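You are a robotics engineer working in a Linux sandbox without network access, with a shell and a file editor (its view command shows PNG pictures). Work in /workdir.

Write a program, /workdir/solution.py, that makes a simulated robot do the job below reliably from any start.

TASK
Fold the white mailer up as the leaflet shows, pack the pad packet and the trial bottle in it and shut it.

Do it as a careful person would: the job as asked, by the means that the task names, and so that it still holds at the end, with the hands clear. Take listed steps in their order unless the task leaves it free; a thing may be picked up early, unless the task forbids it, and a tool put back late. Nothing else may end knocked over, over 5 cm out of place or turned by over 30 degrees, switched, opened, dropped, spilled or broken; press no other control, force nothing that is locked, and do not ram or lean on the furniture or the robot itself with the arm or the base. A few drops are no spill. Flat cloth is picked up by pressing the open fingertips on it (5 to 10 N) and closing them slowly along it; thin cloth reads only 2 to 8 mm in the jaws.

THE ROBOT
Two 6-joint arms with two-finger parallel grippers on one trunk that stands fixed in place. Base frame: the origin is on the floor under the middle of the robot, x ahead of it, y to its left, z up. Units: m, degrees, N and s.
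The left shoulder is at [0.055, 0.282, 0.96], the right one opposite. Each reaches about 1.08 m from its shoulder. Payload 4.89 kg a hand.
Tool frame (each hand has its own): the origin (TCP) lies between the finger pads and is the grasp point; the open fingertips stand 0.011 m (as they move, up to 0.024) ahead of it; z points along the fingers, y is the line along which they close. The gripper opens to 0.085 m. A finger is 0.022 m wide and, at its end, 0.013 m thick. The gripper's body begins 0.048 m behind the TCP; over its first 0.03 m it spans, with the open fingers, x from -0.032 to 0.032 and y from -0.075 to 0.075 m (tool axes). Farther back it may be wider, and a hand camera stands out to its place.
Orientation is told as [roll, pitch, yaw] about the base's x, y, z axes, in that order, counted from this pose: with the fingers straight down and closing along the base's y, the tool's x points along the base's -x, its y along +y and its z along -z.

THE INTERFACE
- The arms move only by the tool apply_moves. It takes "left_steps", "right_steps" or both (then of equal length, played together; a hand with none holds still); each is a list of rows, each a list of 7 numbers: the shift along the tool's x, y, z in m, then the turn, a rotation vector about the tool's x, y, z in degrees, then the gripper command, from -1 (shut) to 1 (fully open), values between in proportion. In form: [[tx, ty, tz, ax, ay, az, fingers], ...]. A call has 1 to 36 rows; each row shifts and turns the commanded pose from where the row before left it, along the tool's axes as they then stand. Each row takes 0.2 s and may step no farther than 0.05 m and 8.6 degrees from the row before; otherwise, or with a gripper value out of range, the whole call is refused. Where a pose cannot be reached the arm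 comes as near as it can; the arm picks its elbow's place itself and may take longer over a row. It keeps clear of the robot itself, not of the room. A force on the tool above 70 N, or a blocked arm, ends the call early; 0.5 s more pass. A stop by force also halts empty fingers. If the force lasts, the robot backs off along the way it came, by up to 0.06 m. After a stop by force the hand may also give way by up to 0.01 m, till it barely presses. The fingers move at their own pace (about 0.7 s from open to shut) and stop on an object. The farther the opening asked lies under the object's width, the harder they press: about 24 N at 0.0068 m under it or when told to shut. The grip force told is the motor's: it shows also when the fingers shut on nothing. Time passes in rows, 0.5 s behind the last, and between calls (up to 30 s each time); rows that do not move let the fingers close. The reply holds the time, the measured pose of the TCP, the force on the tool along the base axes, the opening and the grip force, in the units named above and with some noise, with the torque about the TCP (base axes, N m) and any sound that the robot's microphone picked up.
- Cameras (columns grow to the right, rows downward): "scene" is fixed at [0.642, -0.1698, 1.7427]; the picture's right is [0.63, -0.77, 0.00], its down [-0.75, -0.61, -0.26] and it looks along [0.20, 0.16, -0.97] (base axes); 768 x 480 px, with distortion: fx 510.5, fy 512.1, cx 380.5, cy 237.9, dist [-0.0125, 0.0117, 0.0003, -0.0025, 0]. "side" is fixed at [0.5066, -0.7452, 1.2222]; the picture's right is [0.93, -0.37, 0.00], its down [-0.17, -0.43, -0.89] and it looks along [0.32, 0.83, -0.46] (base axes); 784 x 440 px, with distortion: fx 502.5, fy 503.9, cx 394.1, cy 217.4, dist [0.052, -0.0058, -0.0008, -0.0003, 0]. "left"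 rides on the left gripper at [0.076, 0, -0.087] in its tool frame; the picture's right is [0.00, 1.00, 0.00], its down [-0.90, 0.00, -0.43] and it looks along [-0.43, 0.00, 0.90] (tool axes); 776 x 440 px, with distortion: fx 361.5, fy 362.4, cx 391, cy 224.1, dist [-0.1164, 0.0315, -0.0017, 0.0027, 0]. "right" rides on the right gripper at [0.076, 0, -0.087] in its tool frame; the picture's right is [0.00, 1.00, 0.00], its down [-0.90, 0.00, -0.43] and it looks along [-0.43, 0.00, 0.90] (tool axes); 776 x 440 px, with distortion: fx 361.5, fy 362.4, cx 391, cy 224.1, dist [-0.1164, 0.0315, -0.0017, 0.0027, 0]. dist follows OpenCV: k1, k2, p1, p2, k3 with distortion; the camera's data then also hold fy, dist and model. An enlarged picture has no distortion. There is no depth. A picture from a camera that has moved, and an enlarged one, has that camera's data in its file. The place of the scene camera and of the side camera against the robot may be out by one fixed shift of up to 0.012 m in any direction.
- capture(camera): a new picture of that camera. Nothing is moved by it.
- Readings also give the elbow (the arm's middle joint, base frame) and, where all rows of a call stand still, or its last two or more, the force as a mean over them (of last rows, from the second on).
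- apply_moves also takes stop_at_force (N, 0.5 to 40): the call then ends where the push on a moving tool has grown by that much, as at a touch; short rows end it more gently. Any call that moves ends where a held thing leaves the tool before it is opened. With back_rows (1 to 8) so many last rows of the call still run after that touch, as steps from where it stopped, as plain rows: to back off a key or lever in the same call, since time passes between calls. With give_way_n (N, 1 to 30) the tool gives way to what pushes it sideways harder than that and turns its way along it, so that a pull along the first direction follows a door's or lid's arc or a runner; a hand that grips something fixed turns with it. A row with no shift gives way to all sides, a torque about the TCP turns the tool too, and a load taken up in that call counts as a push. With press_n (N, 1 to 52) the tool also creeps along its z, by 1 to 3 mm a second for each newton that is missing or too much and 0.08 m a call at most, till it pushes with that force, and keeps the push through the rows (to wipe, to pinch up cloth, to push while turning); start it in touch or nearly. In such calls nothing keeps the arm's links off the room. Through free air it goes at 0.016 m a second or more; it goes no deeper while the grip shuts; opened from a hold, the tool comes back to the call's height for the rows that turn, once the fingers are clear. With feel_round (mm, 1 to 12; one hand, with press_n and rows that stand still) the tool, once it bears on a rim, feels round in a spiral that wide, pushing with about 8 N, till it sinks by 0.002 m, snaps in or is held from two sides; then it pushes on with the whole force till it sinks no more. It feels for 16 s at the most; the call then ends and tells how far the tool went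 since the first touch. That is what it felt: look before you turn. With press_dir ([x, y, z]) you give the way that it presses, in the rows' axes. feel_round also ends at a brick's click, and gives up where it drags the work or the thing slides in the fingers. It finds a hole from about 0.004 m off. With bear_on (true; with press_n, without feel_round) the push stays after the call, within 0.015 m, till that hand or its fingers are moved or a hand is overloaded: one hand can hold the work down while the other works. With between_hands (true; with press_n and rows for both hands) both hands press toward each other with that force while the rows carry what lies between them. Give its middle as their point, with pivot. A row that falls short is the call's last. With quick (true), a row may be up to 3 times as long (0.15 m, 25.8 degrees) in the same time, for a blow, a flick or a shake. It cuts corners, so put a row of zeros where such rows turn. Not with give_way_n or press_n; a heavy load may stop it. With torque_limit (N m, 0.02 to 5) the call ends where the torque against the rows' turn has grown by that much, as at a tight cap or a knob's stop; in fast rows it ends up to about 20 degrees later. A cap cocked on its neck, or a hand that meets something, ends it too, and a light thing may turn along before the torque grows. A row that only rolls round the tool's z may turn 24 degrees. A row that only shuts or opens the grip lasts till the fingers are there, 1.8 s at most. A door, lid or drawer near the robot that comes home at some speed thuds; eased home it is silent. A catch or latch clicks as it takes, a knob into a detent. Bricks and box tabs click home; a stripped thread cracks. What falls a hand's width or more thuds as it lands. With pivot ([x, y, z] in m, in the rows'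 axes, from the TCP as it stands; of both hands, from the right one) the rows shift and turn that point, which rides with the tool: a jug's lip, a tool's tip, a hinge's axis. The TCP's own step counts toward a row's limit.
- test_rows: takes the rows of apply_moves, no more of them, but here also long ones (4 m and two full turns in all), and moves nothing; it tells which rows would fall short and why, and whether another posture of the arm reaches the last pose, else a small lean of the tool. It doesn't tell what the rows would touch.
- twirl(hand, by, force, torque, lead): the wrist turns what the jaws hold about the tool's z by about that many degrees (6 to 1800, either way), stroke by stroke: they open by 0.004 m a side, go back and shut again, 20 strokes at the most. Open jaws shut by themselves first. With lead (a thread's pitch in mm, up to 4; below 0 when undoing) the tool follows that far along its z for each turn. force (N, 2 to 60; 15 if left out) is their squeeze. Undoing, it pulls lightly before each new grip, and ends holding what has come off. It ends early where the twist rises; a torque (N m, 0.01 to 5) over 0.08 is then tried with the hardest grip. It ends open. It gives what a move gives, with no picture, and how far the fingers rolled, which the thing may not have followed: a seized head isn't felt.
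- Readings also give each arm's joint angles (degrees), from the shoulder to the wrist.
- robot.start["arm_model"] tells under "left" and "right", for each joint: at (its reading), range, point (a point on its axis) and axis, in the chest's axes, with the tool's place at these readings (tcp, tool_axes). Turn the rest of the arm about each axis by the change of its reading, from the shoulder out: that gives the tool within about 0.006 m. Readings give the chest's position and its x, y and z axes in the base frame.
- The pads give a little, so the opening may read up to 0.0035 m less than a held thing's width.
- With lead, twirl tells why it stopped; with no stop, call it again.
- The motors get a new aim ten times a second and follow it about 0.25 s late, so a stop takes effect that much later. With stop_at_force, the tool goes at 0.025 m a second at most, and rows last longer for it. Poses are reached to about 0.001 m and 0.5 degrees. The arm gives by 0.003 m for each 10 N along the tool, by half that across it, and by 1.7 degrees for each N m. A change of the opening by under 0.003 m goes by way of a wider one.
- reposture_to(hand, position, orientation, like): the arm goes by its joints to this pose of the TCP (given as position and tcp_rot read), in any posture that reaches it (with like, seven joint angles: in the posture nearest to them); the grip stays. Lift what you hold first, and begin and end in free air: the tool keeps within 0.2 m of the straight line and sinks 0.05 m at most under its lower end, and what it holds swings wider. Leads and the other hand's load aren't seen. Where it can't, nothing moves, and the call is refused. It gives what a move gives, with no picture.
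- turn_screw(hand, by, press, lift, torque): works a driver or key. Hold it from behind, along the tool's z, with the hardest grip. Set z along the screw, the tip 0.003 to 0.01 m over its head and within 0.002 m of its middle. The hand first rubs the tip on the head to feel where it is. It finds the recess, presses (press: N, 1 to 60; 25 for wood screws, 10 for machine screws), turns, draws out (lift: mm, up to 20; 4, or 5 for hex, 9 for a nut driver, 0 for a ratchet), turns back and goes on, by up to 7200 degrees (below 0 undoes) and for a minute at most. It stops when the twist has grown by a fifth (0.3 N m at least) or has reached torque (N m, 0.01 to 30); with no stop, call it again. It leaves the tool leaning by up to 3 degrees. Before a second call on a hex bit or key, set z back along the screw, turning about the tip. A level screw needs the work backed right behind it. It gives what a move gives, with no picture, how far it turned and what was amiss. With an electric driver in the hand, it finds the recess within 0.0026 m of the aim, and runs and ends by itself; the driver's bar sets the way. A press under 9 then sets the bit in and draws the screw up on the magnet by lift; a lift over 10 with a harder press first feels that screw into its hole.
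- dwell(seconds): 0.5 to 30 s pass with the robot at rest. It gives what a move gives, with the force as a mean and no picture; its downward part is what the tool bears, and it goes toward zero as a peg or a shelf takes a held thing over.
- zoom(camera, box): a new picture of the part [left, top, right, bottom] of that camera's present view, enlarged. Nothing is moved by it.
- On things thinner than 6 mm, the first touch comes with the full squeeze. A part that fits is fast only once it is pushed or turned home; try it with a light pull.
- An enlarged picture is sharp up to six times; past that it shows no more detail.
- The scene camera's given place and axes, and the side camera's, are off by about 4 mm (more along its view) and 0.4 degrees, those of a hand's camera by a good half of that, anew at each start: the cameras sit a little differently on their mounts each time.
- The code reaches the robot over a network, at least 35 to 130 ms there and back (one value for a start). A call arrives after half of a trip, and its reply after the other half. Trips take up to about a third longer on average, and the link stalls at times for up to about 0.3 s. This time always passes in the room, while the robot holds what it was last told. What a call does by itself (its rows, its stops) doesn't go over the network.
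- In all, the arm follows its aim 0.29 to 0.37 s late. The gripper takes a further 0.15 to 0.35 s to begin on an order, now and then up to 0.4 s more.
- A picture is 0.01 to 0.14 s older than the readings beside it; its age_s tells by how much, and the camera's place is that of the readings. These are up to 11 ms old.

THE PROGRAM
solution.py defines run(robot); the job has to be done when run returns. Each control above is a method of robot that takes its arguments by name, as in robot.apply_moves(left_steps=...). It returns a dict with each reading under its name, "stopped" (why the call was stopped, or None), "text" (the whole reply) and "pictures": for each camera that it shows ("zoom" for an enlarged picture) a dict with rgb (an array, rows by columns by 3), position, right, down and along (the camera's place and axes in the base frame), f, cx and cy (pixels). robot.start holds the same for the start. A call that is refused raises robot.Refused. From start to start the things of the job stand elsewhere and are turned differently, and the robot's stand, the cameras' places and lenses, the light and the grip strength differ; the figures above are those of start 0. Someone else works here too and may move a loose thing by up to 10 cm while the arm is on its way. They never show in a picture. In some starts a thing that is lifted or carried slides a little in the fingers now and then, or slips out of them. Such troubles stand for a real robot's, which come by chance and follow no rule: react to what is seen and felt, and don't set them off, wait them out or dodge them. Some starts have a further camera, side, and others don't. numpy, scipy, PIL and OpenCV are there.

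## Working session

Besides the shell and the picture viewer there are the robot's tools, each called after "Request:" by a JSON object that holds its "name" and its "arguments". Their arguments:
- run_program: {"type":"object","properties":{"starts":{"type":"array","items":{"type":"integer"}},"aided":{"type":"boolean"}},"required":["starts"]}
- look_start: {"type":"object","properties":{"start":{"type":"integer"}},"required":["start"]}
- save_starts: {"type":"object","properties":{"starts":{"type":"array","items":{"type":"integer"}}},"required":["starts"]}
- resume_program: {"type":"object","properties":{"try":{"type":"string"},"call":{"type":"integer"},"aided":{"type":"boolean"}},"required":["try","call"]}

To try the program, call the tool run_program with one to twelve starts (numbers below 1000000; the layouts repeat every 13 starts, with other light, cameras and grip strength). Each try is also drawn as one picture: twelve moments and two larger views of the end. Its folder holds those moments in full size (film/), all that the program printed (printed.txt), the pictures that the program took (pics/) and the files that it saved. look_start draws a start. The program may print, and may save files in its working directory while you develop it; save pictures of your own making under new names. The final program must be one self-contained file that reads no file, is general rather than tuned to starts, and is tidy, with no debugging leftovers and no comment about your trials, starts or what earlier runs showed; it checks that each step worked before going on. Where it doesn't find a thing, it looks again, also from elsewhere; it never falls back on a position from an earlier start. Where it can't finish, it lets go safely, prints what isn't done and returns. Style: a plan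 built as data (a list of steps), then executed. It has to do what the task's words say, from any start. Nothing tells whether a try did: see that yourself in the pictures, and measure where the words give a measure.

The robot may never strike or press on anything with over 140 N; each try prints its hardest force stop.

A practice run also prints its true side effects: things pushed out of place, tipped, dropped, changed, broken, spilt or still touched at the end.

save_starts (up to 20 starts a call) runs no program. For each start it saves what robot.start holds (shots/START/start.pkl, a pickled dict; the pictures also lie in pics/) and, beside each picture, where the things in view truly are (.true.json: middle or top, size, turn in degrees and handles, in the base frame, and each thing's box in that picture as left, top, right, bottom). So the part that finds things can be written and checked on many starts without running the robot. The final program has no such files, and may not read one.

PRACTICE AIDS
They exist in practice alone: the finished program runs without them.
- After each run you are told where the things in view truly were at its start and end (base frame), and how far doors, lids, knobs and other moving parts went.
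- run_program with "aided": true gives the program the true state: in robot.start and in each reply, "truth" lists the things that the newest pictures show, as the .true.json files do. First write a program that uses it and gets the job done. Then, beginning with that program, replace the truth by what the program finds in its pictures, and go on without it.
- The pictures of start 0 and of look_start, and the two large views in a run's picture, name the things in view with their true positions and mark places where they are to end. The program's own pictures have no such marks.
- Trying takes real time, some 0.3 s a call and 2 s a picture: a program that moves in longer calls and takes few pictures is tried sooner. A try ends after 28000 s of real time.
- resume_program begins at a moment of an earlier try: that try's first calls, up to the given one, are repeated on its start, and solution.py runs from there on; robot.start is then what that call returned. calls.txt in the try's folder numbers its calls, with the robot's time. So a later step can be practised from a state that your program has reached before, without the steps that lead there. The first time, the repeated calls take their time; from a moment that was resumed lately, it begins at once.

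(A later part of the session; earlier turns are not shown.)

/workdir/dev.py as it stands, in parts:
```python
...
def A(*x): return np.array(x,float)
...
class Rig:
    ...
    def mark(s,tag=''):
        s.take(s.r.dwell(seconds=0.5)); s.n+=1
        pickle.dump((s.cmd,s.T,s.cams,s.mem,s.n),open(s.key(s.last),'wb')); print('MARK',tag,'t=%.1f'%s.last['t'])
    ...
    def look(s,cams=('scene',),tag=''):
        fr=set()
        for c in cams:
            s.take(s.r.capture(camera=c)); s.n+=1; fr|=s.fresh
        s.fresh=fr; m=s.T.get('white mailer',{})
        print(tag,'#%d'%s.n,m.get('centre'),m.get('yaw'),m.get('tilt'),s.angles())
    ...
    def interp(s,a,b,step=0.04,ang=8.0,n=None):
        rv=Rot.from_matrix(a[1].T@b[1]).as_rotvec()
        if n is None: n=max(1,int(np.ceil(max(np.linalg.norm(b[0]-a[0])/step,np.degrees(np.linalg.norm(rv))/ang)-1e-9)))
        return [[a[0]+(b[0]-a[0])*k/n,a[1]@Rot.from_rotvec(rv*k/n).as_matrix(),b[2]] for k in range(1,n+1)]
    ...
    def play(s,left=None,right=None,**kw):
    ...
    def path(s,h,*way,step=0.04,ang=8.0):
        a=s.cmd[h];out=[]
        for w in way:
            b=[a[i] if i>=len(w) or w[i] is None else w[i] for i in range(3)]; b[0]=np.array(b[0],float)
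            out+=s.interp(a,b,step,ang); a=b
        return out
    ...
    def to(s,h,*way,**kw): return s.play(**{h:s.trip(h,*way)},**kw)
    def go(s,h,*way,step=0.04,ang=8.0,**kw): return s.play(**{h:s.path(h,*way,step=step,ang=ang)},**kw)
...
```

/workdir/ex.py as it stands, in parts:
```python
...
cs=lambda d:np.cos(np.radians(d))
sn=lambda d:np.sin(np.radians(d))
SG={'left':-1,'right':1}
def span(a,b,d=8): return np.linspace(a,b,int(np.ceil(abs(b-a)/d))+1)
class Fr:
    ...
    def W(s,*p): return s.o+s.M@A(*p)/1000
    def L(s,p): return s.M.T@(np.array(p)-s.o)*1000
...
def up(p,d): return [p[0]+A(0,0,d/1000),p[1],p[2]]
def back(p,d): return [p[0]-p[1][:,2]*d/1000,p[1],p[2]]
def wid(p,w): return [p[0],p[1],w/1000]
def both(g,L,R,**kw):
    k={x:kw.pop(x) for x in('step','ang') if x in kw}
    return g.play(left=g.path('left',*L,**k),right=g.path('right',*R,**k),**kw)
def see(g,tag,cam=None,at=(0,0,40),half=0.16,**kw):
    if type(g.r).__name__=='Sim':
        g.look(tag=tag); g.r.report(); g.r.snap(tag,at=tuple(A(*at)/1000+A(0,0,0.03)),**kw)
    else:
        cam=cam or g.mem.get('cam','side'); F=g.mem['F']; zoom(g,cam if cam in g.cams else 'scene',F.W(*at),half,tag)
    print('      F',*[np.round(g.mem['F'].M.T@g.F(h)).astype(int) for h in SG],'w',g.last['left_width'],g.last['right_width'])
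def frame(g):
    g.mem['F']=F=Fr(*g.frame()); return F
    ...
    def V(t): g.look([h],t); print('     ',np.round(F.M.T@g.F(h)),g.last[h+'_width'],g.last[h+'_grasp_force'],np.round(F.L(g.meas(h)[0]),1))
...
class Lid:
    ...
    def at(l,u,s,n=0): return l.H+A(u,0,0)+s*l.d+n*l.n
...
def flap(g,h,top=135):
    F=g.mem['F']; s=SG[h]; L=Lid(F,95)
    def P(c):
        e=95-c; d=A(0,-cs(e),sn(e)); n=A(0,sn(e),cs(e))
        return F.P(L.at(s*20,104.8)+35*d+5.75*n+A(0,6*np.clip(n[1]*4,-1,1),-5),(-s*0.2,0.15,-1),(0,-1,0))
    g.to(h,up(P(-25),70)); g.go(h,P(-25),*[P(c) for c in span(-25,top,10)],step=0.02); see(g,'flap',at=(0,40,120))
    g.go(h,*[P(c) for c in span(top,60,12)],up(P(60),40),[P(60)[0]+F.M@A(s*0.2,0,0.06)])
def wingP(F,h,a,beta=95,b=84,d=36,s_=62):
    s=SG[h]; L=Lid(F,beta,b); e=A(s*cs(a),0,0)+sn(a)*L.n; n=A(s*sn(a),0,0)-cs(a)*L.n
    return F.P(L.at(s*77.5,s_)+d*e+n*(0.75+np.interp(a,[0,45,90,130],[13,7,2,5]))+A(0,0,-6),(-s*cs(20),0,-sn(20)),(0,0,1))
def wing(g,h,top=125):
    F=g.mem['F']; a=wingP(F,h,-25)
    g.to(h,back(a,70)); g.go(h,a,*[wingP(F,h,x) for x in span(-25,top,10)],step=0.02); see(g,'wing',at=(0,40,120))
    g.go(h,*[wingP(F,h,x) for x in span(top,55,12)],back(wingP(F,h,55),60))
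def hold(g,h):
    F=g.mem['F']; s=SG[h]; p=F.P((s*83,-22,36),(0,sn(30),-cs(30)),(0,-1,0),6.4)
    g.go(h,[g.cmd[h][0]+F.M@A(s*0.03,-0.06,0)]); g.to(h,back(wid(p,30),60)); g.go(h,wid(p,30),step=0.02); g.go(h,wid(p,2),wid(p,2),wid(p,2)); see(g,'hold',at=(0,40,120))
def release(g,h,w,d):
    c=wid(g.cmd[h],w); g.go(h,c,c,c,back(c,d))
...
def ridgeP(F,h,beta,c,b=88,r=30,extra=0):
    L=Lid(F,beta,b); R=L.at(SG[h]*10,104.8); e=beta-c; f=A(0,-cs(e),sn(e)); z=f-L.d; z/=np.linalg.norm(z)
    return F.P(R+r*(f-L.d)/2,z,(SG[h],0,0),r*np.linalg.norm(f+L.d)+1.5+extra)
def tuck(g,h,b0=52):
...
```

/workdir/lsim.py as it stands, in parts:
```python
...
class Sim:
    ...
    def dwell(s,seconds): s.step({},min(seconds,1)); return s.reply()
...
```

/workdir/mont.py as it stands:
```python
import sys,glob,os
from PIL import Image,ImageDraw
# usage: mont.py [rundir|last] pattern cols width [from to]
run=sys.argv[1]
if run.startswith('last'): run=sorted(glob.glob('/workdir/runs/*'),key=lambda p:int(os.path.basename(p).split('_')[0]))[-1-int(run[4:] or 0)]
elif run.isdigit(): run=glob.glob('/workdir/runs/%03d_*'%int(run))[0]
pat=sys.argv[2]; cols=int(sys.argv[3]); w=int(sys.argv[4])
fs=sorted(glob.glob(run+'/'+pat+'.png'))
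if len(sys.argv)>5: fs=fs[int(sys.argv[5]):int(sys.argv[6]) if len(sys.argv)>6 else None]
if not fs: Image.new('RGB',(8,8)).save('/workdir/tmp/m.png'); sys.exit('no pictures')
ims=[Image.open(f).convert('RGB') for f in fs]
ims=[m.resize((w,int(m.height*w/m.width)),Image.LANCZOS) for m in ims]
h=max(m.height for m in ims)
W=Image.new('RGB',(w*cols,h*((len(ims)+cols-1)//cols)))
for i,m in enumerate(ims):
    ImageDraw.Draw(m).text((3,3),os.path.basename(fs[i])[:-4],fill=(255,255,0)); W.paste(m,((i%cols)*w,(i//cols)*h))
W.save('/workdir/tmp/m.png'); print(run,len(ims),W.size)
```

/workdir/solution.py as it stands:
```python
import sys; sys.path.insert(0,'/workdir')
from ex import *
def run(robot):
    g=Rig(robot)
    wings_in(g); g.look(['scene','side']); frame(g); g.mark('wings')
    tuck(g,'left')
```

```bash
cd /workdir && cat ex.py
```

```text
from dev import *
cs=lambda d:np.cos(np.radians(d))
sn=lambda d:np.sin(np.radians(d))
SG={'left':-1,'right':1}
def span(a,b,d=8): return np.linspace(a,b,int(np.ceil(abs(b-a)/d))+1)
class Fr:
    def __init__(s,o,M): s.o=o; s.M=M
    def W(s,*p): return s.o+s.M@A(*p)/1000
    def L(s,p): return s.M.T@(np.array(p)-s.o)*1000
    def P(s,tip,z=(0,0,-1),x=(0,-1,0),w=0,off=(0,0,0)):
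        "pose with fingertip point (+off in tool axes, mm) at tip; x = camera side; w mm"
        z=A(*z)/np.linalg.norm(z); R=s.M@Rzy(z,np.cross(z,x)); w=w/1000
        return [s.W(*tip)-R@(A(0,0,tipz(w))+A(*off)/1000),R,w]
def up(p,d): return [p[0]+A(0,0,d/1000),p[1],p[2]]
def back(p,d): return [p[0]-p[1][:,2]*d/1000,p[1],p[2]]
def wid(p,w): return [p[0],p[1],w/1000]
def both(g,L,R,**kw):
    k={x:kw.pop(x) for x in('step','ang') if x in kw}
    return g.play(left=g.path('left',*L,**k),right=g.path('right',*R,**k),**kw)
def see(g,tag,cam=None,at=(0,0,40),half=0.16,**kw):
    if type(g.r).__name__=='Sim':
        g.look(tag=tag); g.r.report(); g.r.snap(tag,at=tuple(A(*at)/1000+A(0,0,0.03)),**kw)
    else:
        cam=cam or g.mem.get('cam','side'); F=g.mem['F']; zoom(g,cam if cam in g.cams else 'scene',F.W(*at),half,tag)
    print('      F',*[np.round(g.mem['F'].M.T@g.F(h)).astype(int) for h in SG],'w',g.last['left_width'],g.last['right_width'])
def frame(g):
    g.mem['F']=F=Fr(*g.frame()); return F
def pull(g,edge,v_edge=-40):
    F=frame(g); T=Fr(A(edge-v_edge/1000,F.o[1],0.74),Rz(-90))
    st=[F.P((s*175,75,0),x=(s,0,0),off=(0,0,0)) for s in(-1,1)]
    en=[T.P((s*175,50.4+6.5,0),x=(s,0,0)) for s in(-1,1)]
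    both(g,[up(st[0],80),up(st[0],4)],[up(st[1],80),up(st[1],4)])
    both(g,[up(st[0],-2.5)],[up(st[1],-2.5)],step=0.003)
    both(g,[up(en[0],-2.5)],[up(en[1],-2.5)],step=0.012)
    both(g,[up(T.P((-175,65,0),x=(-1,0,0)),8),up(en[0],150)],[up(T.P((175,65,0),x=(1,0,0)),8),up(en[1],150)])
    g.mem['F']=T
def wallgrip(F,h,th,el,w=0,u=52,r=30,lean=20):
    "pinch on the front wall: base rolled by th about the back hinge, tool at elevation el"
    H=A(SG[h]*u,53.5-107*cs(th),0.75+107*sn(th)); d=A(0,-cs(el),sn(el))
    p=F.P(H+r*d,-d*cs(lean)-A(SG[h]*sn(lean),0,0),(SG[h],0,0),0); p[2]=w/1000; return p
def roll(g,top=147,hold_s=(30,30)):
    F=frame(g)
    p=wallgrip(F,'right',0,20,56); q=[p[0]+F.M@A(0,-0.06,0),p[1],p[2]]
    hold=F.P((-62,195,0),(0.2,0,-1),(-1,0,0))
    both(g,[up(hold,60)],[up(q,100),q])
    g.go('right',p,step=0.02); g.go('right',wid(p,0)); see(g,'pinched',az=-20)
    g.go('left',up(hold,5),up(hold,-2),step=0.02)
    el=lambda th:min(88,20+th*0.75)
    g.go('right',*[wallgrip(F,'right',t,el(t)) for t in span(0,110,6)])
    g.go('left',up(hold,30),F.P((-280,195,80),(0.2,0,-1),(-1,0,0)))
    g.go('right',*[wallgrip(F,'right',t,el(t)) for t in span(110,135,6)])
    for a,b in((135,top),):
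        g.go('right',*[wallgrip(F,'right',t,el(t)) for t in span(a,b,2)]); see(g,'top',az=-10,at=(0,80,60))
    for t in hold_s: g.r.dwell(seconds=t); see(g,'held',at=(0,80,60))
    g.go('right',*[wallgrip(F,'right',t,np.interp(t,[0,70,120],[90,50,88])) for t in span(top,70,5)])
    g.go('right',*[wallgrip(F,'right',t,np.interp(t,[0,70,120],[90,50,90])) for t in span(70,0,6)]); see(g,'down',az=-10)
    g.take(g.r.dwell(seconds=0.6)); f=g.F('right')[2]; print('down force',f)
    g.go('right',up(g.cmd['right'],max(0,f-1)/3.4))

def front_ear(g,h,top=163):
    F=g.mem['F']; s=SG[h]
    def P(e,z=22,r=33):
        d=A(s*cs(e),sn(e),0); n=A(s*sn(e),-cs(e),0)
        return F.P(A(s*83.4,-53.5,z)+r*d+n*(0.75+11*abs(n[1])+13*abs(n[0])),(-s*0.15,0,-1),(0,-1,0))
    g.to(h,up(P(-20),110),P(-20))
    g.go(h,*[P(e) for e in span(-20,top,12)]); see(g,'f ear',az=90+s*130,el=40)
    g.go(h,*[P(e) for e in span(top,110,12)],up(P(110),90),step=0.02)
def back_ear(g,h,top=163,nudge=True):
    F=g.mem['F']; s=SG[h]
    def P(e):
        k=lambda *v:np.interp(e,[0,60,100,160],v)
        d=A(s*cs(e),-sn(e),0); n=A(s*sn(e),cs(e),0); t=k(0,25,70,90)
        return F.P(A(s*83.4,53.5,k(16,14,10,7))+k(40,38,35,33)*d+n*k(14,14,13,12),(-s*k(.85,.8,.45,.2),k(0,.05,.25,.36),-1),(s*cs(t),-sn(t),0))
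    a=P(0); a[0]=a[0]+F.M@A(0,0.028,0); b=[a[0]+F.M@A(s*0.04,0,0),a[1],0]
    g.to(h,up(b,100),b,a); see(g,'b ear0',az=90+s*130,el=40)
    g.go(h,*[P(e) for e in span(0,90,10)],step=0.015); see(g,'b ear90',az=90+s*130,el=40)
    g.go(h,*[P(e) for e in span(90,top,10)]); see(g,'b ear',az=90+s*130,el=40)
    g.go(h,*[P(e) for e in span(top,70,12)],back(P(70),60),step=0.02)
    if not nudge: return
    n=lambda t,u=120:F.P((s*u,53.5+125*cs(t)+9,125*sn(t)),(-s*1.2,-0.1,-1),(s,0,0))
    g.go(h,n(100,185),n(60,185),n(60)); g.go(h,n(97),step=0.015); g.go(h,n(70),n(70,185)); see(g,'nudged',az=90+s*130,el=40)
def turned(p,c,axis,deg):
    Q=rot(axis,deg); return [c+Q@(p[0]-c),Q@p[1],p[2]]
def shift(g,h,du,dv):
    F=g.mem['F']; d=F.M@A(du,dv,0)/1000; p=g.cmd[h]; g.go(h,(p[0]+d,),step=0.006); g.mem['F']=Fr(F.o+d,F.M)
def sideP(F,s):
    def P(a,z,t,w,v=-4,f=0):
        "inner face of the inner finger's tip at (a,z), tool leaning outward by t"
        y=A(s*cs(t),0,-sn(t)); return F.P(A(s*a,v,z)+y*w/2,(-s*sn(t),f,-cs(t)),(0,-1,0),w)
    O=lambda a,z,t,w:P(a-w*cs(t),z+w*sn(t),t,w)
    return P,O
def side1(g,h):
    F=g.mem['F']; s=SG[h]; V=lambda t:see(g,t,az=-90,el=15,at=(s*80,0,40),half=0.12); P,O=sideP(F,s)
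    a=P(245,-24,48,0,-47,.45)
    g.to(h,up(a,150),up(a,45)); assert not g.go(h,a,step=0.006,stop_at_force=8)['stopped']
    g.go(h,P(202,-24,48,0,-47,.45),step=0.02)
    g.go(h,P(200,-10,48,0,-46,.45),P(198,16,48,0,-43,.3),P(194,38,48,0,-28,.1),P(182,58,45,0),step=0.008)
    g.go(h,*[P(178-w*0.6,62+w*0.55,45+w/5.6,w) for w in span(0,56,7)],step=0.012)
    g.go(h,P(115,103,55,56),P(85,104,55,56),O(86,50,55,56),step=0.008); V('caught')
def side2(g,h):
    F=g.mem['F']; s=SG[h]; P,O=sideP(F,s)
    def V(t): g.look([h],t); print('     ',np.round(F.M.T@g.F(h)),g.last[h+'_width'],g.last[h+'_grasp_force'],np.round(F.L(g.meas(h)[0]),1))
    def I(a,z,t): w=(86-a)/cs(t); return P(a,z,t,w)
    I=lambda a,z,t:P(a,z,t,(86.3-a)/cs(t))
    g.go(h,I(56,80,48),I(56,63,30),step=0.005,ang=5); V('flat')
    g.go(h,I(58,50,12),I(62,42,0),step=0.005,ang=5); V('down')
    g.go(h,O(86.3,42,0,30),O(86.3,13,0,30),step=0.008); V('low')
    g.go(h,*[O(86.3,13,0,w) for w in(24,20,16,13,10)],*[wid(O(86.3,13,0,6.4),3)]*3); V('closed')
    g.go(h,wid(O(86.3,-3,0,6.4),3),step=0.002); V('slid')
    c=O(86.3,5,0,6.4)
    g.go(h,wid(c,10),wid(c,10),wid(c,10),wid(c,24),wid(c,24),up(wid(c,24),80)); V('let go')
    c=P(81,66,0,0,-10); g.go(h,up(c,15),up(c,15),up(c,15)); g.go(h,up(c,-5),step=0.003); V('pressed'); g.go(h,up(c,60)); V('done')
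def swap(g,a,b):
    F=g.mem['F']; p=wallgrip(F,b,0,90,30,u=48)
    g.to(b,back(p,70)); g.go(b,p,step=0.02); g.go(b,wid(p,0)); see(g,'both')
    c=wid(g.cmd[a],30); g.go(a,c); g.go(a,back(c,70),[c[0]+F.M@A(SG[a]*0.12,0,0.12)]); see(g,'swapped')
def pack(g,h,name,u,v,wd):
    F=g.mem['F']; s=SG[h]; t=g.T[name]; I=Fr(A(*t['centre'][:2],0.74),Rz(t['yaw'])); zt=t['size'][2]*1000-9
    x=min(((1,0,0),(-1,0,0)),key=lambda x:(I.M@A(*x))[0])
    p=I.P((0,0,zt),x=x,w=wd); o=wid(p,80)
    g.to(h,up(o,130)); g.go(h,o,step=0.02); g.go(h,wid(p,0)); g.go(h,up(wid(p,0),130)); print('held',g.last[h+'_width'],g.F(h))
    q=wid(F.P((u,v,1.5+zt+wd/2*sn(9)),(s*sn(9),0,-cs(9)),(0,-1,0),wd),0)
    g.to(h,[q[0]+F.M@A(s*0.22,-0.01,0.115),q[1]],up(q,115)); g.go(h,up(q,15),step=0.02); r=g.go(h,q,step=0.005,stop_at_force=6); print(r['stopped']); see(g,'in')
    c=wid(g.cmd[h],wd+6); g.go(h,c,c); g.go(h,up(c,120),[c[0]+F.M@A(s*0.2,-0.05,0.16)]); g.look(['scene']); print(name,F.L(g.T[name]['centre']),g.T[name]['yaw'])
class Lid:
    def __init__(l,F,beta,b=84):
        l.F=F; l.H=A(0,53.5+63.9*cs(b),0.75+63.9*sn(b)); l.d=A(0,-cs(beta),sn(beta)); l.n=A(0,-sn(beta),-cs(beta)); l.beta=beta
    def at(l,u,s,n=0): return l.H+A(u,0,0)+s*l.d+n*l.n
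def clamp(g,h):
    F=g.mem['F']; s=SG[h]; L=Lid(F,95)
    p=F.P(L.at(s*64,70),-A(s*cs(35),0,0)-sn(35)*L.d,L.d,0)
    g.to(h,back(wid(p,50),110)); g.go(h,wid(p,50),step=0.02); g.go(h,p); see(g,'clamp',at=(0,40,120))
def flap(g,h,top=135):
    F=g.mem['F']; s=SG[h]; L=Lid(F,95)
    def P(c):
        e=95-c; d=A(0,-cs(e),sn(e)); n=A(0,sn(e),cs(e))
        return F.P(L.at(s*20,104.8)+35*d+5.75*n+A(0,6*np.clip(n[1]*4,-1,1),-5),(-s*0.2,0.15,-1),(0,-1,0))
    g.to(h,up(P(-25),70)); g.go(h,P(-25),*[P(c) for c in span(-25,top,10)],step=0.02); see(g,'flap',at=(0,40,120))
    g.go(h,*[P(c) for c in span(top,60,12)],up(P(60),40),[P(60)[0]+F.M@A(s*0.2,0,0.06)])
def wingP(F,h,a,beta=95,b=84,d=36,s_=62):
    s=SG[h]; L=Lid(F,beta,b); e=A(s*cs(a),0,0)+sn(a)*L.n; n=A(s*sn(a),0,0)-cs(a)*L.n
    return F.P(L.at(s*77.5,s_)+d*e+n*(0.75+np.interp(a,[0,45,90,130],[13,7,2,5]))+A(0,0,-6),(-s*cs(20),0,-sn(20)),(0,0,1))
def wing(g,h,top=125):
    F=g.mem['F']; a=wingP(F,h,-25)
    g.to(h,back(a,70)); g.go(h,a,*[wingP(F,h,x) for x in span(-25,top,10)],step=0.02); see(g,'wing',at=(0,40,120))
    g.go(h,*[wingP(F,h,x) for x in span(top,55,12)],back(wingP(F,h,55),60))
def hold(g,h):
    F=g.mem['F']; s=SG[h]; p=F.P((s*83,-22,36),(0,sn(30),-cs(30)),(0,-1,0),6.4)
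    g.go(h,[g.cmd[h][0]+F.M@A(s*0.03,-0.06,0)]); g.to(h,back(wid(p,30),60)); g.go(h,wid(p,30),step=0.02); g.go(h,wid(p,2),wid(p,2),wid(p,2)); see(g,'hold',at=(0,40,120))
def release(g,h,w,d):
    c=wid(g.cmd[h],w); g.go(h,c,c,c,back(c,d))
def wings_in(g,low=50):
    F=g.mem['F']; W=lambda h,a,be=95:wingP(F,h,a,be,np.interp(be,[50,95],[88,84]),22,np.interp(be,[70,95],[62,76]))
    g.go('left',[g.cmd['left'][0]+F.M@A(-0.09,0,0)]); g.to('left',back(W('left',45),50)); g.to('right',back(W('right',45),50))
    both(g,*[[W(h,a) for a in span(45,99,8)] for h in SG],step=0.015); see(g,'wings',at=(0,40,120))
    both(g,*[[W(h,99,b) for b in span(95,68,4)] for h in SG]); see(g,'68',at=(0,40,120))
    both(g,*[[W(h,99,b) for b in span(68,low,3)] for h in SG]); see(g,'low',at=(0,40,120))
    both(g,*[[back(g.cmd[h],15)] for h in SG],step=0.003);both(g,*[[back(g.cmd[h],100)] for h in SG]); see(g,'free',at=(0,40,120))
def ridgeP(F,h,beta,c,b=88,r=30,extra=0):
    L=Lid(F,beta,b); R=L.at(SG[h]*10,104.8); e=beta-c; f=A(0,-cs(e),sn(e)); z=f-L.d; z/=np.linalg.norm(z)
    return F.P(R+r*(f-L.d)/2,z,(SG[h],0,0),r*np.linalg.norm(f+L.d)+1.5+extra)
def tuck(g,h,b0=52):
    F=g.mem['F']; a=ridgeP(F,h,b0,75,extra=20)
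    g.to(h,back(a,70)); g.go(h,a,step=0.02); see(g,'ridge',at=(0,0,100))
    g.go(h,*[ridgeP(F,h,b0,c) for c in span(75,115,5)]); see(g,'V',at=(0,0,100))
    g.go(h,*[ridgeP(F,h,b,115) for b in span(b0,33,3)]); see(g,'33',at=(0,0,100))
    g.go(h,*[ridgeP(F,h,b,115) for b in span(33,22,3)]); see(g,'22',at=(0,0,100))
    release(g,h,55,60); see(g,'entered',at=(0,0,100))
    P=lambda b:F.P(Lid(F,b,88).at(0,85,-1),(0,0,-1),(SG[h],0,0))
    g.to(h,up(P(35),15)); r=g.go(h,*[P(b) for b in span(35,-3,3)],stop_at_force=12); print(r['stopped']); see(g,'pressed',at=(0,0,60))
    g.go(h,up(g.cmd[h],100)); see(g,'shut',at=(0,0,60)); g.r.dwell(seconds=10); see(g,'10s',at=(0,0,60))
```

Request:
{"name": "resume_program", "arguments": {"try": "035_start4", "call": 170, "aided": true}}

```text
start 4: the program ran to its end; ended at 401 s after 33 calls; force stops 0; side effects: none; picture: runs/036_start4/film.png
truly, at the start (base frame, m): white mailer middle [0.749, 0.106, 0.741], turned -92.0 degrees; pad packet middle [0.916, 0.352, 0.749], turned -1.0 degrees; white mailer inside top [0.753, 0.106, 0.742], turned -92.0 degrees; trial bottle middle [0.661, -0.228, 0.75], turned -73.0 degrees; white mailer right front ear middle [0.662, 0.002, 0.741], turned to -0.0 degrees (shut 90.0, open 0.0); white mailer right inner wall middle [0.743, -0.08, 0.741], turned to 0.0 degrees (shut 90.0, open 0.0); white mailer right wall top middle [0.744, -0.046, 0.741], turned to 0.0 degrees (shut 90.0, open 0.0); white mailer right outer wall middle [0.745, -0.012, 0.741], turned to -0.0 degrees (shut 90.0, open 0.0); white mailer front wall middle [0.664, 0.109, 0.741], turned to 0.0 degrees (shut 90.0, open 0.0); white mailer right back ear middle [0.829, -0.003, 0.741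], turned to 0.0 degrees (shut 90.0, open 0.0)
truly, at the end (base frame, m): white mailer middle [0.722, 0.062, 0.741], turned -107.0 degrees; pad packet middle [0.734, 0.096, 0.751], turned -17.0 degrees; white mailer inside top [0.726, 0.061, 0.742], turned -107.0 degrees; trial bottle middle [0.714, 0.025, 0.752], turned -17.0 degrees; white mailer right lid wing middle [0.738, -0.036, 0.86], turned to 61.0 degrees (shut 90.0, open 0.0); white mailer tuck flap middle [0.763, 0.05, 0.921], turned to 69.8 degrees (shut 90.0, open 0.0); white mailer right wall top middle [0.697, -0.018, 0.805], turned to 88.7 degrees (shut 90.0, open 0.0); white mailer left lid wing middle [0.788, 0.133, 0.86], turned to 64.9 degrees (shut 90.0, open 0.0); white mailer right back ear middle [0.729, -0.028, 0.774], turned to 89.4 degrees (shut 90.0, open 0.0); white mailer right outer wall middle [0.697, -0.02, 0.773], turned to 89.6 degrees (shut 90.0, open 0.0); white mailer right inner wall middle [0.698, -0.015, 0.774], turned to 90.6 degrees (shut 90.0, open 0.0); white mailer left wall top middle [0.746, 0.142, 0.805], turned to 87.1 degrees (shut 90.0, open 0.0); white mailer lid middle [0.784, 0.043, 0.857], turned to 0.9 degrees (shut 90.0, open 0.0); white mailer right front ear middle [0.668, -0.009, 0.772], turned to 89.5 degrees (shut 90.0, open 0.0); white mailer left front ear middle [0.717, 0.151, 0.772], turned to 89.5 degrees (shut 90.0, open 0.0); white mailer front wall middle [0.67, 0.078, 0.773], turned to 89.2 degrees (shut 90.0, open 0.0)
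truly, parts that move: white mailer right front ear turns from 90 (shut) to 0 (open) degrees: -0 at the start, -0 to 89.5 on the way, 89.5 at the end; white mailer right inner wall turns from 90 (shut) to 0 (open) degrees: 0 at the start, 0 to 91 on the way, 90.6 at the end; white mailer right wall top turns from 90 (shut) to 0 (open) degrees: 0 at the start, 0 to 89.2 on the way, 88.7 at the end; white mailer right outer wall turns from 90 (shut) to 0 (open) degrees: -0 at the start, -0 to 89.6 on the way, 89.6 at the end; white mailer front wall turns from 90 (shut) to 0 (open) degrees: 0 at the start, 0 to 89.6 on the way, 89.2 at the end; white mailer right back ear turns from 90 (shut) to 0 (open) degrees: 0 at the start, 0 to 89.4 on the way, 89.4 at the end; white mailer left lid wing turns from 90 (shut) to 0 (open) degrees: 1.1 at the start, 1 to 127.3 on the way, 64.9 at the end; white mailer left wall top turns from 90 (shut) to 0 (open) degrees: 87.6 at the start, 87.1 to 87.8 on the way, 87.1 at the end
wings z#172 [0.714, 0.118, 0.741] -88.0 0 Llidwg=100 lid=1 Rlidwg=96 tuck=70
      F [-1 -1  0] [2 0 0] w 0.0001 0.0002
68 z#174 [0.713, 0.119, 0.741] -88.0 0 Llidwg=96 lid=4 Rlidwg=94
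      F [0 0 0] [-1  0  1] w 0.0001 0.0002
low z#176 [0.713, 0.119, 0.741] -88.0 0 Llidwg=65 Rlidwg=61
      F [ 0  0 -1] [0 0 1] w 0.0001 0.0002
free z#179 [0.713, 0.119, 0.741] -88.0 0 Llidwg=65 Rlidwg=61 tuck=70
      F [0 0 1] [0 0 0] w 0.0001 0.0002
 #181 [0.713, 0.119, 0.741] -88.0 0 Llidwg=65 Rlidwg=61 tuck=70
MARK wings t=366.4
ridge z#185 [0.722, 0.062, 0.741] -107.0 0 Llidwg=65 lid=3 Rlidwg=61 tuck=106
      F [-1  0  0] [ 1 -1  1] w 0.0698 0.0002
V z#187 [0.722, 0.062, 0.741] -107.0 0 Llidwg=65 lid=1 Rlidwg=61 tuck=70
      F [-1  1  1] [0 0 0] w 0.0339 0.0002
33 z#189 [0.722, 0.062, 0.741] -107.0 0 Fw=89 Llidwg=65 Rlidwg=61 tuck=70
      F [0 0 0] [ 0 -1  1] w 0.0339 0.0002
22 z#191 [0.722, 0.062, 0.741] -107.0 0 Fw=89 Llidwg=65 Rlidwg=61
      F [-1  0  0] [ 0  0 -1] w 0.0339 0.0002
entered z#193 [0.722, 0.062, 0.741] -107.0 0 Fw=89 Llidwg=65 lid=1 Rlidwg=61 tuck=70
      F [ 0 -1 -1] [ 0 -1  0] w 0.0557 0.0002
None
pressed z#196 [0.722, 0.062, 0.741] -107.0 0 Bw=84 Fw=89 Llidwg=65 lid=1 Rlidwg=61
      F [-1  0  3] [0 0 0] w 0.0 0.0002
shut z#198 [0.722, 0.062, 0.741] -107.0 0 Fw=89 Llidwg=65 lid=1 Rlidwg=61 tuck=70
      F [1 0 0] [0 0 0] w 0.0 0.0002
10s z#199 [0.722, 0.062, 0.741] -107.0 0 Fw=89 Llidwg=65 lid=1 Rlidwg=61 tuck=70
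      F [1 0 0] [0 0 0] w 0.0 0.0002
```

```bash
cd /workdir; ls runs/036_start4/pics; python3 mont.py last '*zoom*' 2 800 0 4
```

```text
214_zoom.json
214_zoom.png
216_zoom.json
216_zoom.png
218_zoom.json
218_zoom.png
221_zoom.json
221_zoom.png
222_scene.json
222_scene.png
223_side.json
223_side.png
227_zoom.json
227_zoom.png
229_zoom.json
229_zoom.png
231_zoom.json
231_zoom.png
233_zoom.json
233_zoom.png
235_zoom.json
235_zoom.png
239_zoom.json
239_zoom.png
241_zoom.json
241_zoom.png
243_zoom.json
243_zoom.pngno pictures
```

View /workdir/tmp/m.png

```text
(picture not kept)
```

```bash
cd /workdir && cat mont.py; python3 mont.py last '*zoom*' 2 800 214 221
```

```text
import sys,glob,os
from PIL import Image,ImageDraw
# usage: mont.py [rundir|last] pattern cols width [from to]
run=sys.argv[1]
if run.startswith('last'): run=sorted(glob.glob('/workdir/runs/*'),key=lambda p:int(os.path.basename(p).split('_')[0]))[-1-int(run[4:] or 0)]
elif run.isdigit(): run=glob.glob('/workdir/runs/%03d_*'%int(run))[0]
pat=sys.argv[2]; cols=int(sys.argv[3]); w=int(sys.argv[4])
fs=sorted(glob.glob(run+'/'+pat+'.png'))
if len(sys.argv)>5: fs=fs[int(sys.argv[5]):int(sys.argv[6]) if len(sys.argv)>6 else None]
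if not fs: Image.new('RGB',(8,8)).save('/workdir/tmp/m.png'); sys.exit('no pictures')
ims=[Image.open(f).convert('RGB') for f in fs]
ims=[m.resize((w,int(m.height*w/m.width)),Image.LANCZOS) for m in ims]
h=max(m.height for m in ims)
W=Image.new('RGB',(w*cols,h*((len(ims)+cols-1)//cols)))
for i,m in enumerate(ims):
    ImageDraw.Draw(m).text((3,3),os.path.basename(fs[i])[:-4],fill=(255,255,0)); W.paste(m,((i%cols)*w,(i//cols)*h))
W.save('/workdir/tmp/m.png'); print(run,len(ims),W.size)no pictures
```

View /workdir/tmp/m.png

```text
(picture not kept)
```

```bash
cd /workdir && python3 mont.py last 'pics/*zoom*' 2 800 0 4
```

```text
/workdir/runs/036_start4 4 (1600, 904)
```

View /workdir/tmp/m.png

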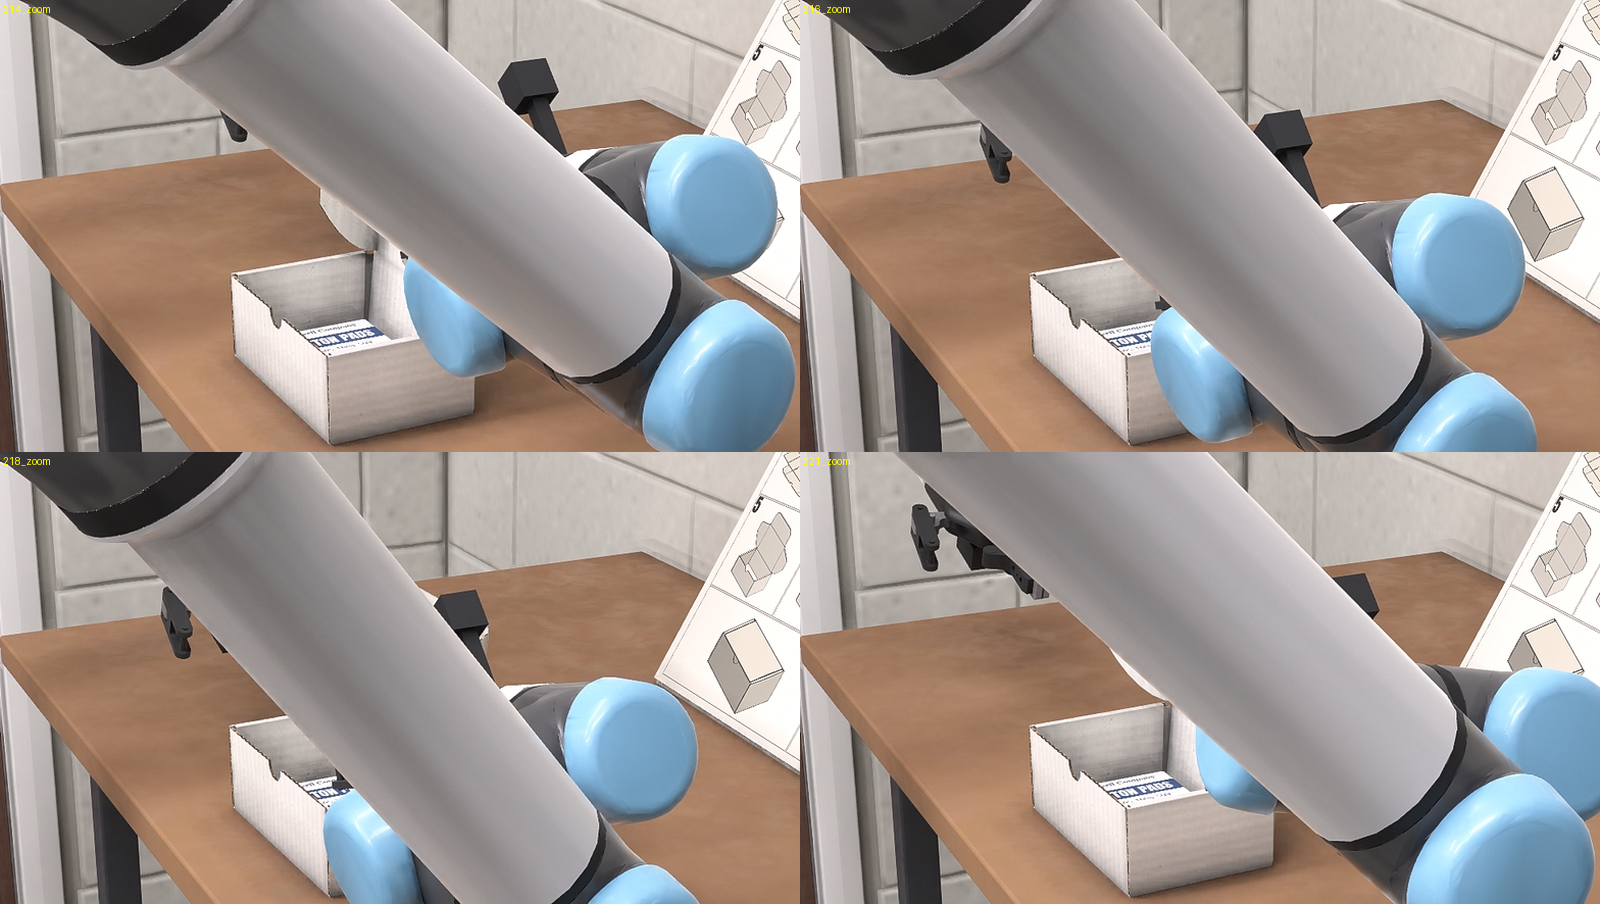

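```bash
cd /workdir && python3 - <<'E'
s=open('ex.py').read()
i=s.index('def wings_in'); j=s.index('def ridgeP')
s=s[:i]+'''def cgrip(F,h,beta,u=65,s_=68,w=36,gap=0,phi=20,psi=15):
    s=SG[h]; L=Lid(F,beta,np.interp(beta,[55,95],[89,84])); U=A(s,0,0)
    y=sn(psi)*U+cs(psi)*L.n; z=cs(phi)*(sn(psi)*L.n-cs(psi)*U)-sn(phi)*L.d
    return F.P(L.at(s*u,s_,-1-gap)+y*w/2,z,L.d,w)
def wings_in(g,low=45):
    F=g.mem['F']; V=lambda t:see(g,t,cam='scene',at=(0,20,100))
    g.go('left',[g.cmd['left'][0]+F.M@A(-0.09,0,0)])
    for h in SG: g.to(h,cgrip(F,h,95,125,gap=6))
    both(g,*[[cgrip(F,h,95,gap=4)] for h in SG],step=0.01); V('wings')
    both(g,*[[cgrip(F,h,b) for b in span(92,68,4)] for h in SG]); V('68')
    both(g,*[[cgrip(F,h,b) for b in span(68,low,3)] for h in SG]); V('low')
    g.go('left',cgrip(F,'left',low,85),cgrip(F,'left',low,150),step=0.01); g.look(['left','scene'],'free')
'''+s[j:]
i=s.index('def tuck')
s=s[:i]+'''def tuck(g,h='left',o='right',b0=45):
    F=g.mem['F']; a=ridgeP(F,h,b0,72,extra=20); V=lambda t:see(g,t,at=(0,0,70))
    g.to(h,up(g.cmd[h],60),back(a,70)); g.go(h,a,step=0.02); V('ridge')
    g.go(h,ridgeP(F,h,b0,72))
    g.go(o,cgrip(F,o,b0,85),cgrip(F,o,b0,150),step=0.01)
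    p=lambda v,z:F.P((SG[o]*55,v,z),(-SG[o],-0.25,-1),(SG[o],0,0))
    g.to(o,[g.cmd[o][0]+F.M@A(0,0.11,0)],p(100,60),p(80,20)); g.go(o,p(63,20),step=0.005); V('backed')
    g.go(h,*[ridgeP(F,h,b0,c) for c in span(72,115,5)]); V('V')
    g.go(h,*[ridgeP(F,h,b,115) for b in span(b0,33,3)]); V('33')
    g.go(h,*[ridgeP(F,h,b,115) for b in span(33,24,3)]); V('24')
    g.go(o,p(90,20),p(100,60),back(p(100,60),150)); V('24')
    g.mark('V')
    release(g,h,55,60); V('entered')
    P=lambda b:F.P(Lid(F,b,88).at(0,85,-1),(0,0,-1),(SG[h],0,0))
    g.to(h,up(P(45),15)); r=g.go(h,*[P(b) for b in span(45,-3,3)],stop_at_force=12); print(r['stopped']); V('pressed')
    g.go(h,up(g.cmd[h],100)); V('shut'); g.r.dwell(seconds=10); V('10s')
'''
open('ex.py','w').write(s)
open('solution.py','w').write('''import sys; sys.path.insert(0,'/workdir')
from ex import *
def run(robot):
    g=Rig(robot)
    wings_in(g); frame(g); g.mark('wings')
    assert g.T['white mailer lid']['now']>30
    tuck(g)
''')
E
```

```text
(no output)
```

Request:
{"name": "resume_program", "arguments": {"try": "035_start4", "call": 170, "aided": true}}

```text
start 4: the program crashed; ended at 365 s after 13 calls; force stops 0; side effects: mailer lid is still touched; mailer right dust is still touched; picture: runs/037_start4/film.png
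truly, at the start (base frame, m): white mailer middle [0.749, 0.106, 0.741], turned -92.0 degrees; pad packet middle [0.916, 0.352, 0.749], turned -1.0 degrees; white mailer inside top [0.753, 0.106, 0.742], turned -92.0 degrees; trial bottle middle [0.661, -0.228, 0.75], turned -73.0 degrees; white mailer right front ear middle [0.662, 0.002, 0.741], turned to -0.0 degrees (shut 90.0, open 0.0); white mailer right inner wall middle [0.743, -0.08, 0.741], turned to 0.0 degrees (shut 90.0, open 0.0); white mailer right wall top middle [0.744, -0.046, 0.741], turned to 0.0 degrees (shut 90.0, open 0.0); white mailer right outer wall middle [0.745, -0.012, 0.741], turned to -0.0 degrees (shut 90.0, open 0.0); white mailer front wall middle [0.664, 0.109, 0.741], turned to 0.0 degrees (shut 90.0, open 0.0); white mailer right back ear middle [0.829, -0.003, 0.741], turned to 0.0 degrees (shut 90.0, open 0.0)
truly, at the end (base frame, m): white mailer middle [0.663, 0.121, 0.741], turned -88.0 degrees; pad packet middle [0.665, 0.159, 0.751], turned 2.0 degrees; white mailer inside top [0.667, 0.121, 0.742], turned -88.0 degrees; trial bottle middle [0.668, 0.084, 0.752], turned 2.0 degrees; white mailer right lid wing middle [0.692, 0.046, 0.854], turned to 93.7 degrees (shut 90.0, open 0.0); white mailer right wall top middle [0.666, 0.038, 0.805], turned to 88.7 degrees (shut 90.0, open 0.0); white mailer left lid wing middle [0.689, 0.21, 0.854], turned to 65.3 degrees (shut 90.0, open 0.0); white mailer right outer wall middle [0.666, 0.035, 0.773], turned to 89.6 degrees (shut 90.0, open 0.0); white mailer right inner wall middle [0.666, 0.04, 0.774], turned to 90.6 degrees (shut 90.0, open 0.0); white mailer lid middle [0.714, 0.123, 0.857], turned to 12.2 degrees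 (shut 90.0, open 0.0); white mailer left wall top middle [0.66, 0.205, 0.805], turned to 87.0 degrees (shut 90.0, open 0.0); white mailer right front ear middle [0.635, 0.037, 0.772], turned to 89.5 degrees (shut 90.0, open 0.0); white mailer tuck flap middle [0.678, 0.122, 0.915], turned to 69.1 degrees (shut 90.0, open 0.0); white mailer left back ear middle [0.692, 0.206, 0.773], turned to 89.5 degrees (shut 90.0, open 0.0); white mailer back wall middle [0.719, 0.123, 0.773], turned to 85.8 degrees (shut 90.0, open 0.0); white mailer left outer wall middle [0.66, 0.207, 0.773], turned to 89.6 degrees (shut 90.0, open 0.0)
truly, parts that move: white mailer right front ear turns from 90 (shut) to 0 (open) degrees: -0 at the start, -0 to 89.5 on the way, 89.5 at the end; white mailer right inner wall turns from 90 (shut) to 0 (open) degrees: 0 at the start, 0 to 90.7 on the way, 90.6 at the end; white mailer right wall top turns from 90 (shut) to 0 (open) degrees: 0 at the start, 0 to 88.8 on the way, 88.7 at the end; white mailer right outer wall turns from 90 (shut) to 0 (open) degrees: -0 at the start, -0 to 89.6 on the way, 89.6 at the end; white mailer front wall turns from 90 (shut) to 0 (open) degrees: 0 at the start, 0 to 89.3 on the way, 89.3 at the end; white mailer right back ear turns from 90 (shut) to 0 (open) degrees: 0 at the start, 0 to 89.4 on the way, 89.4 at the end; white mailer left wall top turns from 90 (shut) to 0 (open) degrees: 87.7 at the start, 87 to 87.7 on the way, 87 at the end; white mailer left front ear turns from 90 (shut) to 0 (open) degrees: 89.5 at the start, 89.5 to 89.5 on the way, 89.5 at the end
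wings z#172 [0.714, 0.118, 0.741] -88.0 0 Llidwg=97 Rlidwg=99 tuck=70
      F [-1  1  0] [1 0 0] w 0.036 0.0361
68 z#174 [0.691, 0.119, 0.741] -88.0 0 Llidwg=101 lid=13 Rlidwg=97 tuck=70
      F [-1  1  2] [1 1 0] w 0.036 0.0361
low z#176 [0.67, 0.118, 0.741] -88.0 0 Llidwg=104 lid=19 Rlidwg=99
      F [-1  0  2] [1 0 1] w 0.036 0.0361
free #179 [0.663, 0.121, 0.741] -88.0 0 Bw=86 Llidwg=65 lid=12 Rlidwg=94 tuck=69
MARK wings t=365.3
Traceback (most recent call last):
  File "solution.py", line 6, in run
    assert g.T['white mailer lid']['now']>30
           ^^^^^^^^^^^^^^^^^^^^^^^^^^^^^^^^^
AssertionError
```

```bash
cd /workdir
cat >> ex.py <<'E'
def lidP(F,h,beta,w,u=52,s_=66,gap=0,phi=30,psi=0):
    return cgrip(F,h,beta,u,s_,w,gap-0.25,phi,psi)
def grab_lid(g,h):
    F=g.mem['F']; V=lambda t:see(g,t,cam='scene',at=(0,20,100))
    g.to(h,lidP(F,h,95,36,125,95,6)); g.go(h,lidP(F,h,95,36,70,70,3),lidP(F,h,95,36),step=0.01); V('deep')
    g.go(h,*[lidP(F,h,95,w) for w in(30,24,18,13,9,6)]); V('6')
    g.go(h,*[wid(lidP(F,h,95,3),0)]*3); V('pinch')
def flapP(F,h,beta,c,r=27):
    L=Lid(F,beta,np.interp(beta,[55,95],[89,84])); e=beta-c; d=A(0,-cs(e),sn(e)); n=A(0,sn(e),cs(e))
    return F.P(L.at(SG[h]*15,104.8)+r*d+5.75*n,(0,sn(30),-cs(30)),(0,-1,0),off=(-6,0,-5))
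def shut(g,h='right',o='left'):
    F=g.mem['F']; V=lambda t:see(g,t,cam='scene',at=(0,0,80))
    R=lambda b:wid(lidP(F,h,b,3),0); W=lambda a,b=95:wingP(F,o,a,b,np.interp(b,[55,95],[89,84]),30,72)
    g.to(o,back(W(-25),70)); g.go(o,*[W(a) for a in span(-25,100,10)],step=0.02); V('wing')
    for bs in(span(95,68,4),span(68,45,3)):
        g.play(**{h:[R(b) for b in bs],o:[W(100,b) for b in bs]}); V('b%d'%bs[-1])
    g.go(o,back(W(100,45),20),step=0.005); g.go(o,back(W(100,45),80)); V('wing free'); g.mark('45')
    a=flapP(F,o,45,40)
    g.to(o,[a[0]+F.M@A(SG[o]*0.12,0,0.04),a[1]],up(a,40)); g.go(o,*[flapP(F,o,45,c) for c in span(40,116,6)],step=0.015); V('flap')
    bs=span(45,27,2); g.play(**{h:[R(b) for b in bs],o:[flapP(F,o,b,116) for b in bs]}); V('27'); see(g,'27',at=(0,0,70))
    g.go(o,flapP(F,o,27,85),up(flapP(F,o,27,85),60),step=0.01); V('flap free'); g.mark('27')
    P=lambda b:F.P(Lid(F,b,89).at(SG[o]*5,85,-0.75)+A(0,-6,0)*0,(0,0,-1),(0,-1,0),off=(-6,0,-5)); P=lambda b:F.P(Lid(F,b,89).at(SG[o]*5,85,-5.75),(0,0,-1),(0,-1,0),off=(6,0,-5))
    g.to(o,up(P(27),25)); g.go(o,P(27),step=0.005)
    c=lidP(F,h,27,9,gap=1); g.go(h,c,c,c); g.go(h,back(c,50),step=0.006); g.go(h,back(c,120)); V('let go')
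    r=g.go(o,*[P(b) for b in span(27,-3,3)],stop_at_force=12); print(r['stopped']); V('pressed')
    g.go(o,up(g.cmd[o],100)); V('shut'); g.r.dwell(seconds=10); V('10s'); see(g,'end',at=(0,0,60))
E
cat > solution.py <<'E'
import sys; sys.path.insert(0,'/workdir')
from ex import *
def run(robot):
    g=Rig(robot); g.look(['scene']); frame(g)
    hold(g,'left'); wing(g,'right',115); grab_lid(g,'right'); release(g,'left',30,70); g.go('left',[g.cmd['left'][0]+A(0,0.1,0.15)]); g.mark('grabbed')
    flap(g,'left',115); g.mark('flap')
    shut(g)
E
grep -n dwell runs/035_start4/calls.txt; grep -n -B2 -A3 "MARK packed" runs/035_start4/printed.txt
```

```text
7:7 11.7 s dwell
18:18 61.5 s dwell
20:20 92.1 s dwell
25:25 100.9 s dwell
27:27 102.9 s dwell
45:45 134.2 s dwell
56:56 154.3 s dwell
76:76 180.6 s dwell
88:88 204.6 s dwell
121:121 251.2 s dwell
144:144 292.3 s dwell
170:170 348.2 s dwell
185:185 366.9 s dwell
11- #140 [0.712, 0.115, 0.741] -88.0 0 Llidwg=1
12-trial bottle [36.22236625  5.73935391 12.        ] 2.0
13:MARK packed t=292.3
14-clamp z#145 [0.713, 0.114, 0.741] -87.0 0 Bw=84 Fw=90 Llidwg=1 lid=1
15-      F [0 0 1] [-1  0  0] w 0.0614 0.0021
16-flap z#148 [0.712, 0.114, 0.741] -87.0 0 Bw=84 Llidwg=1 lid=1 Rlidwg=1 tuck=134
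```

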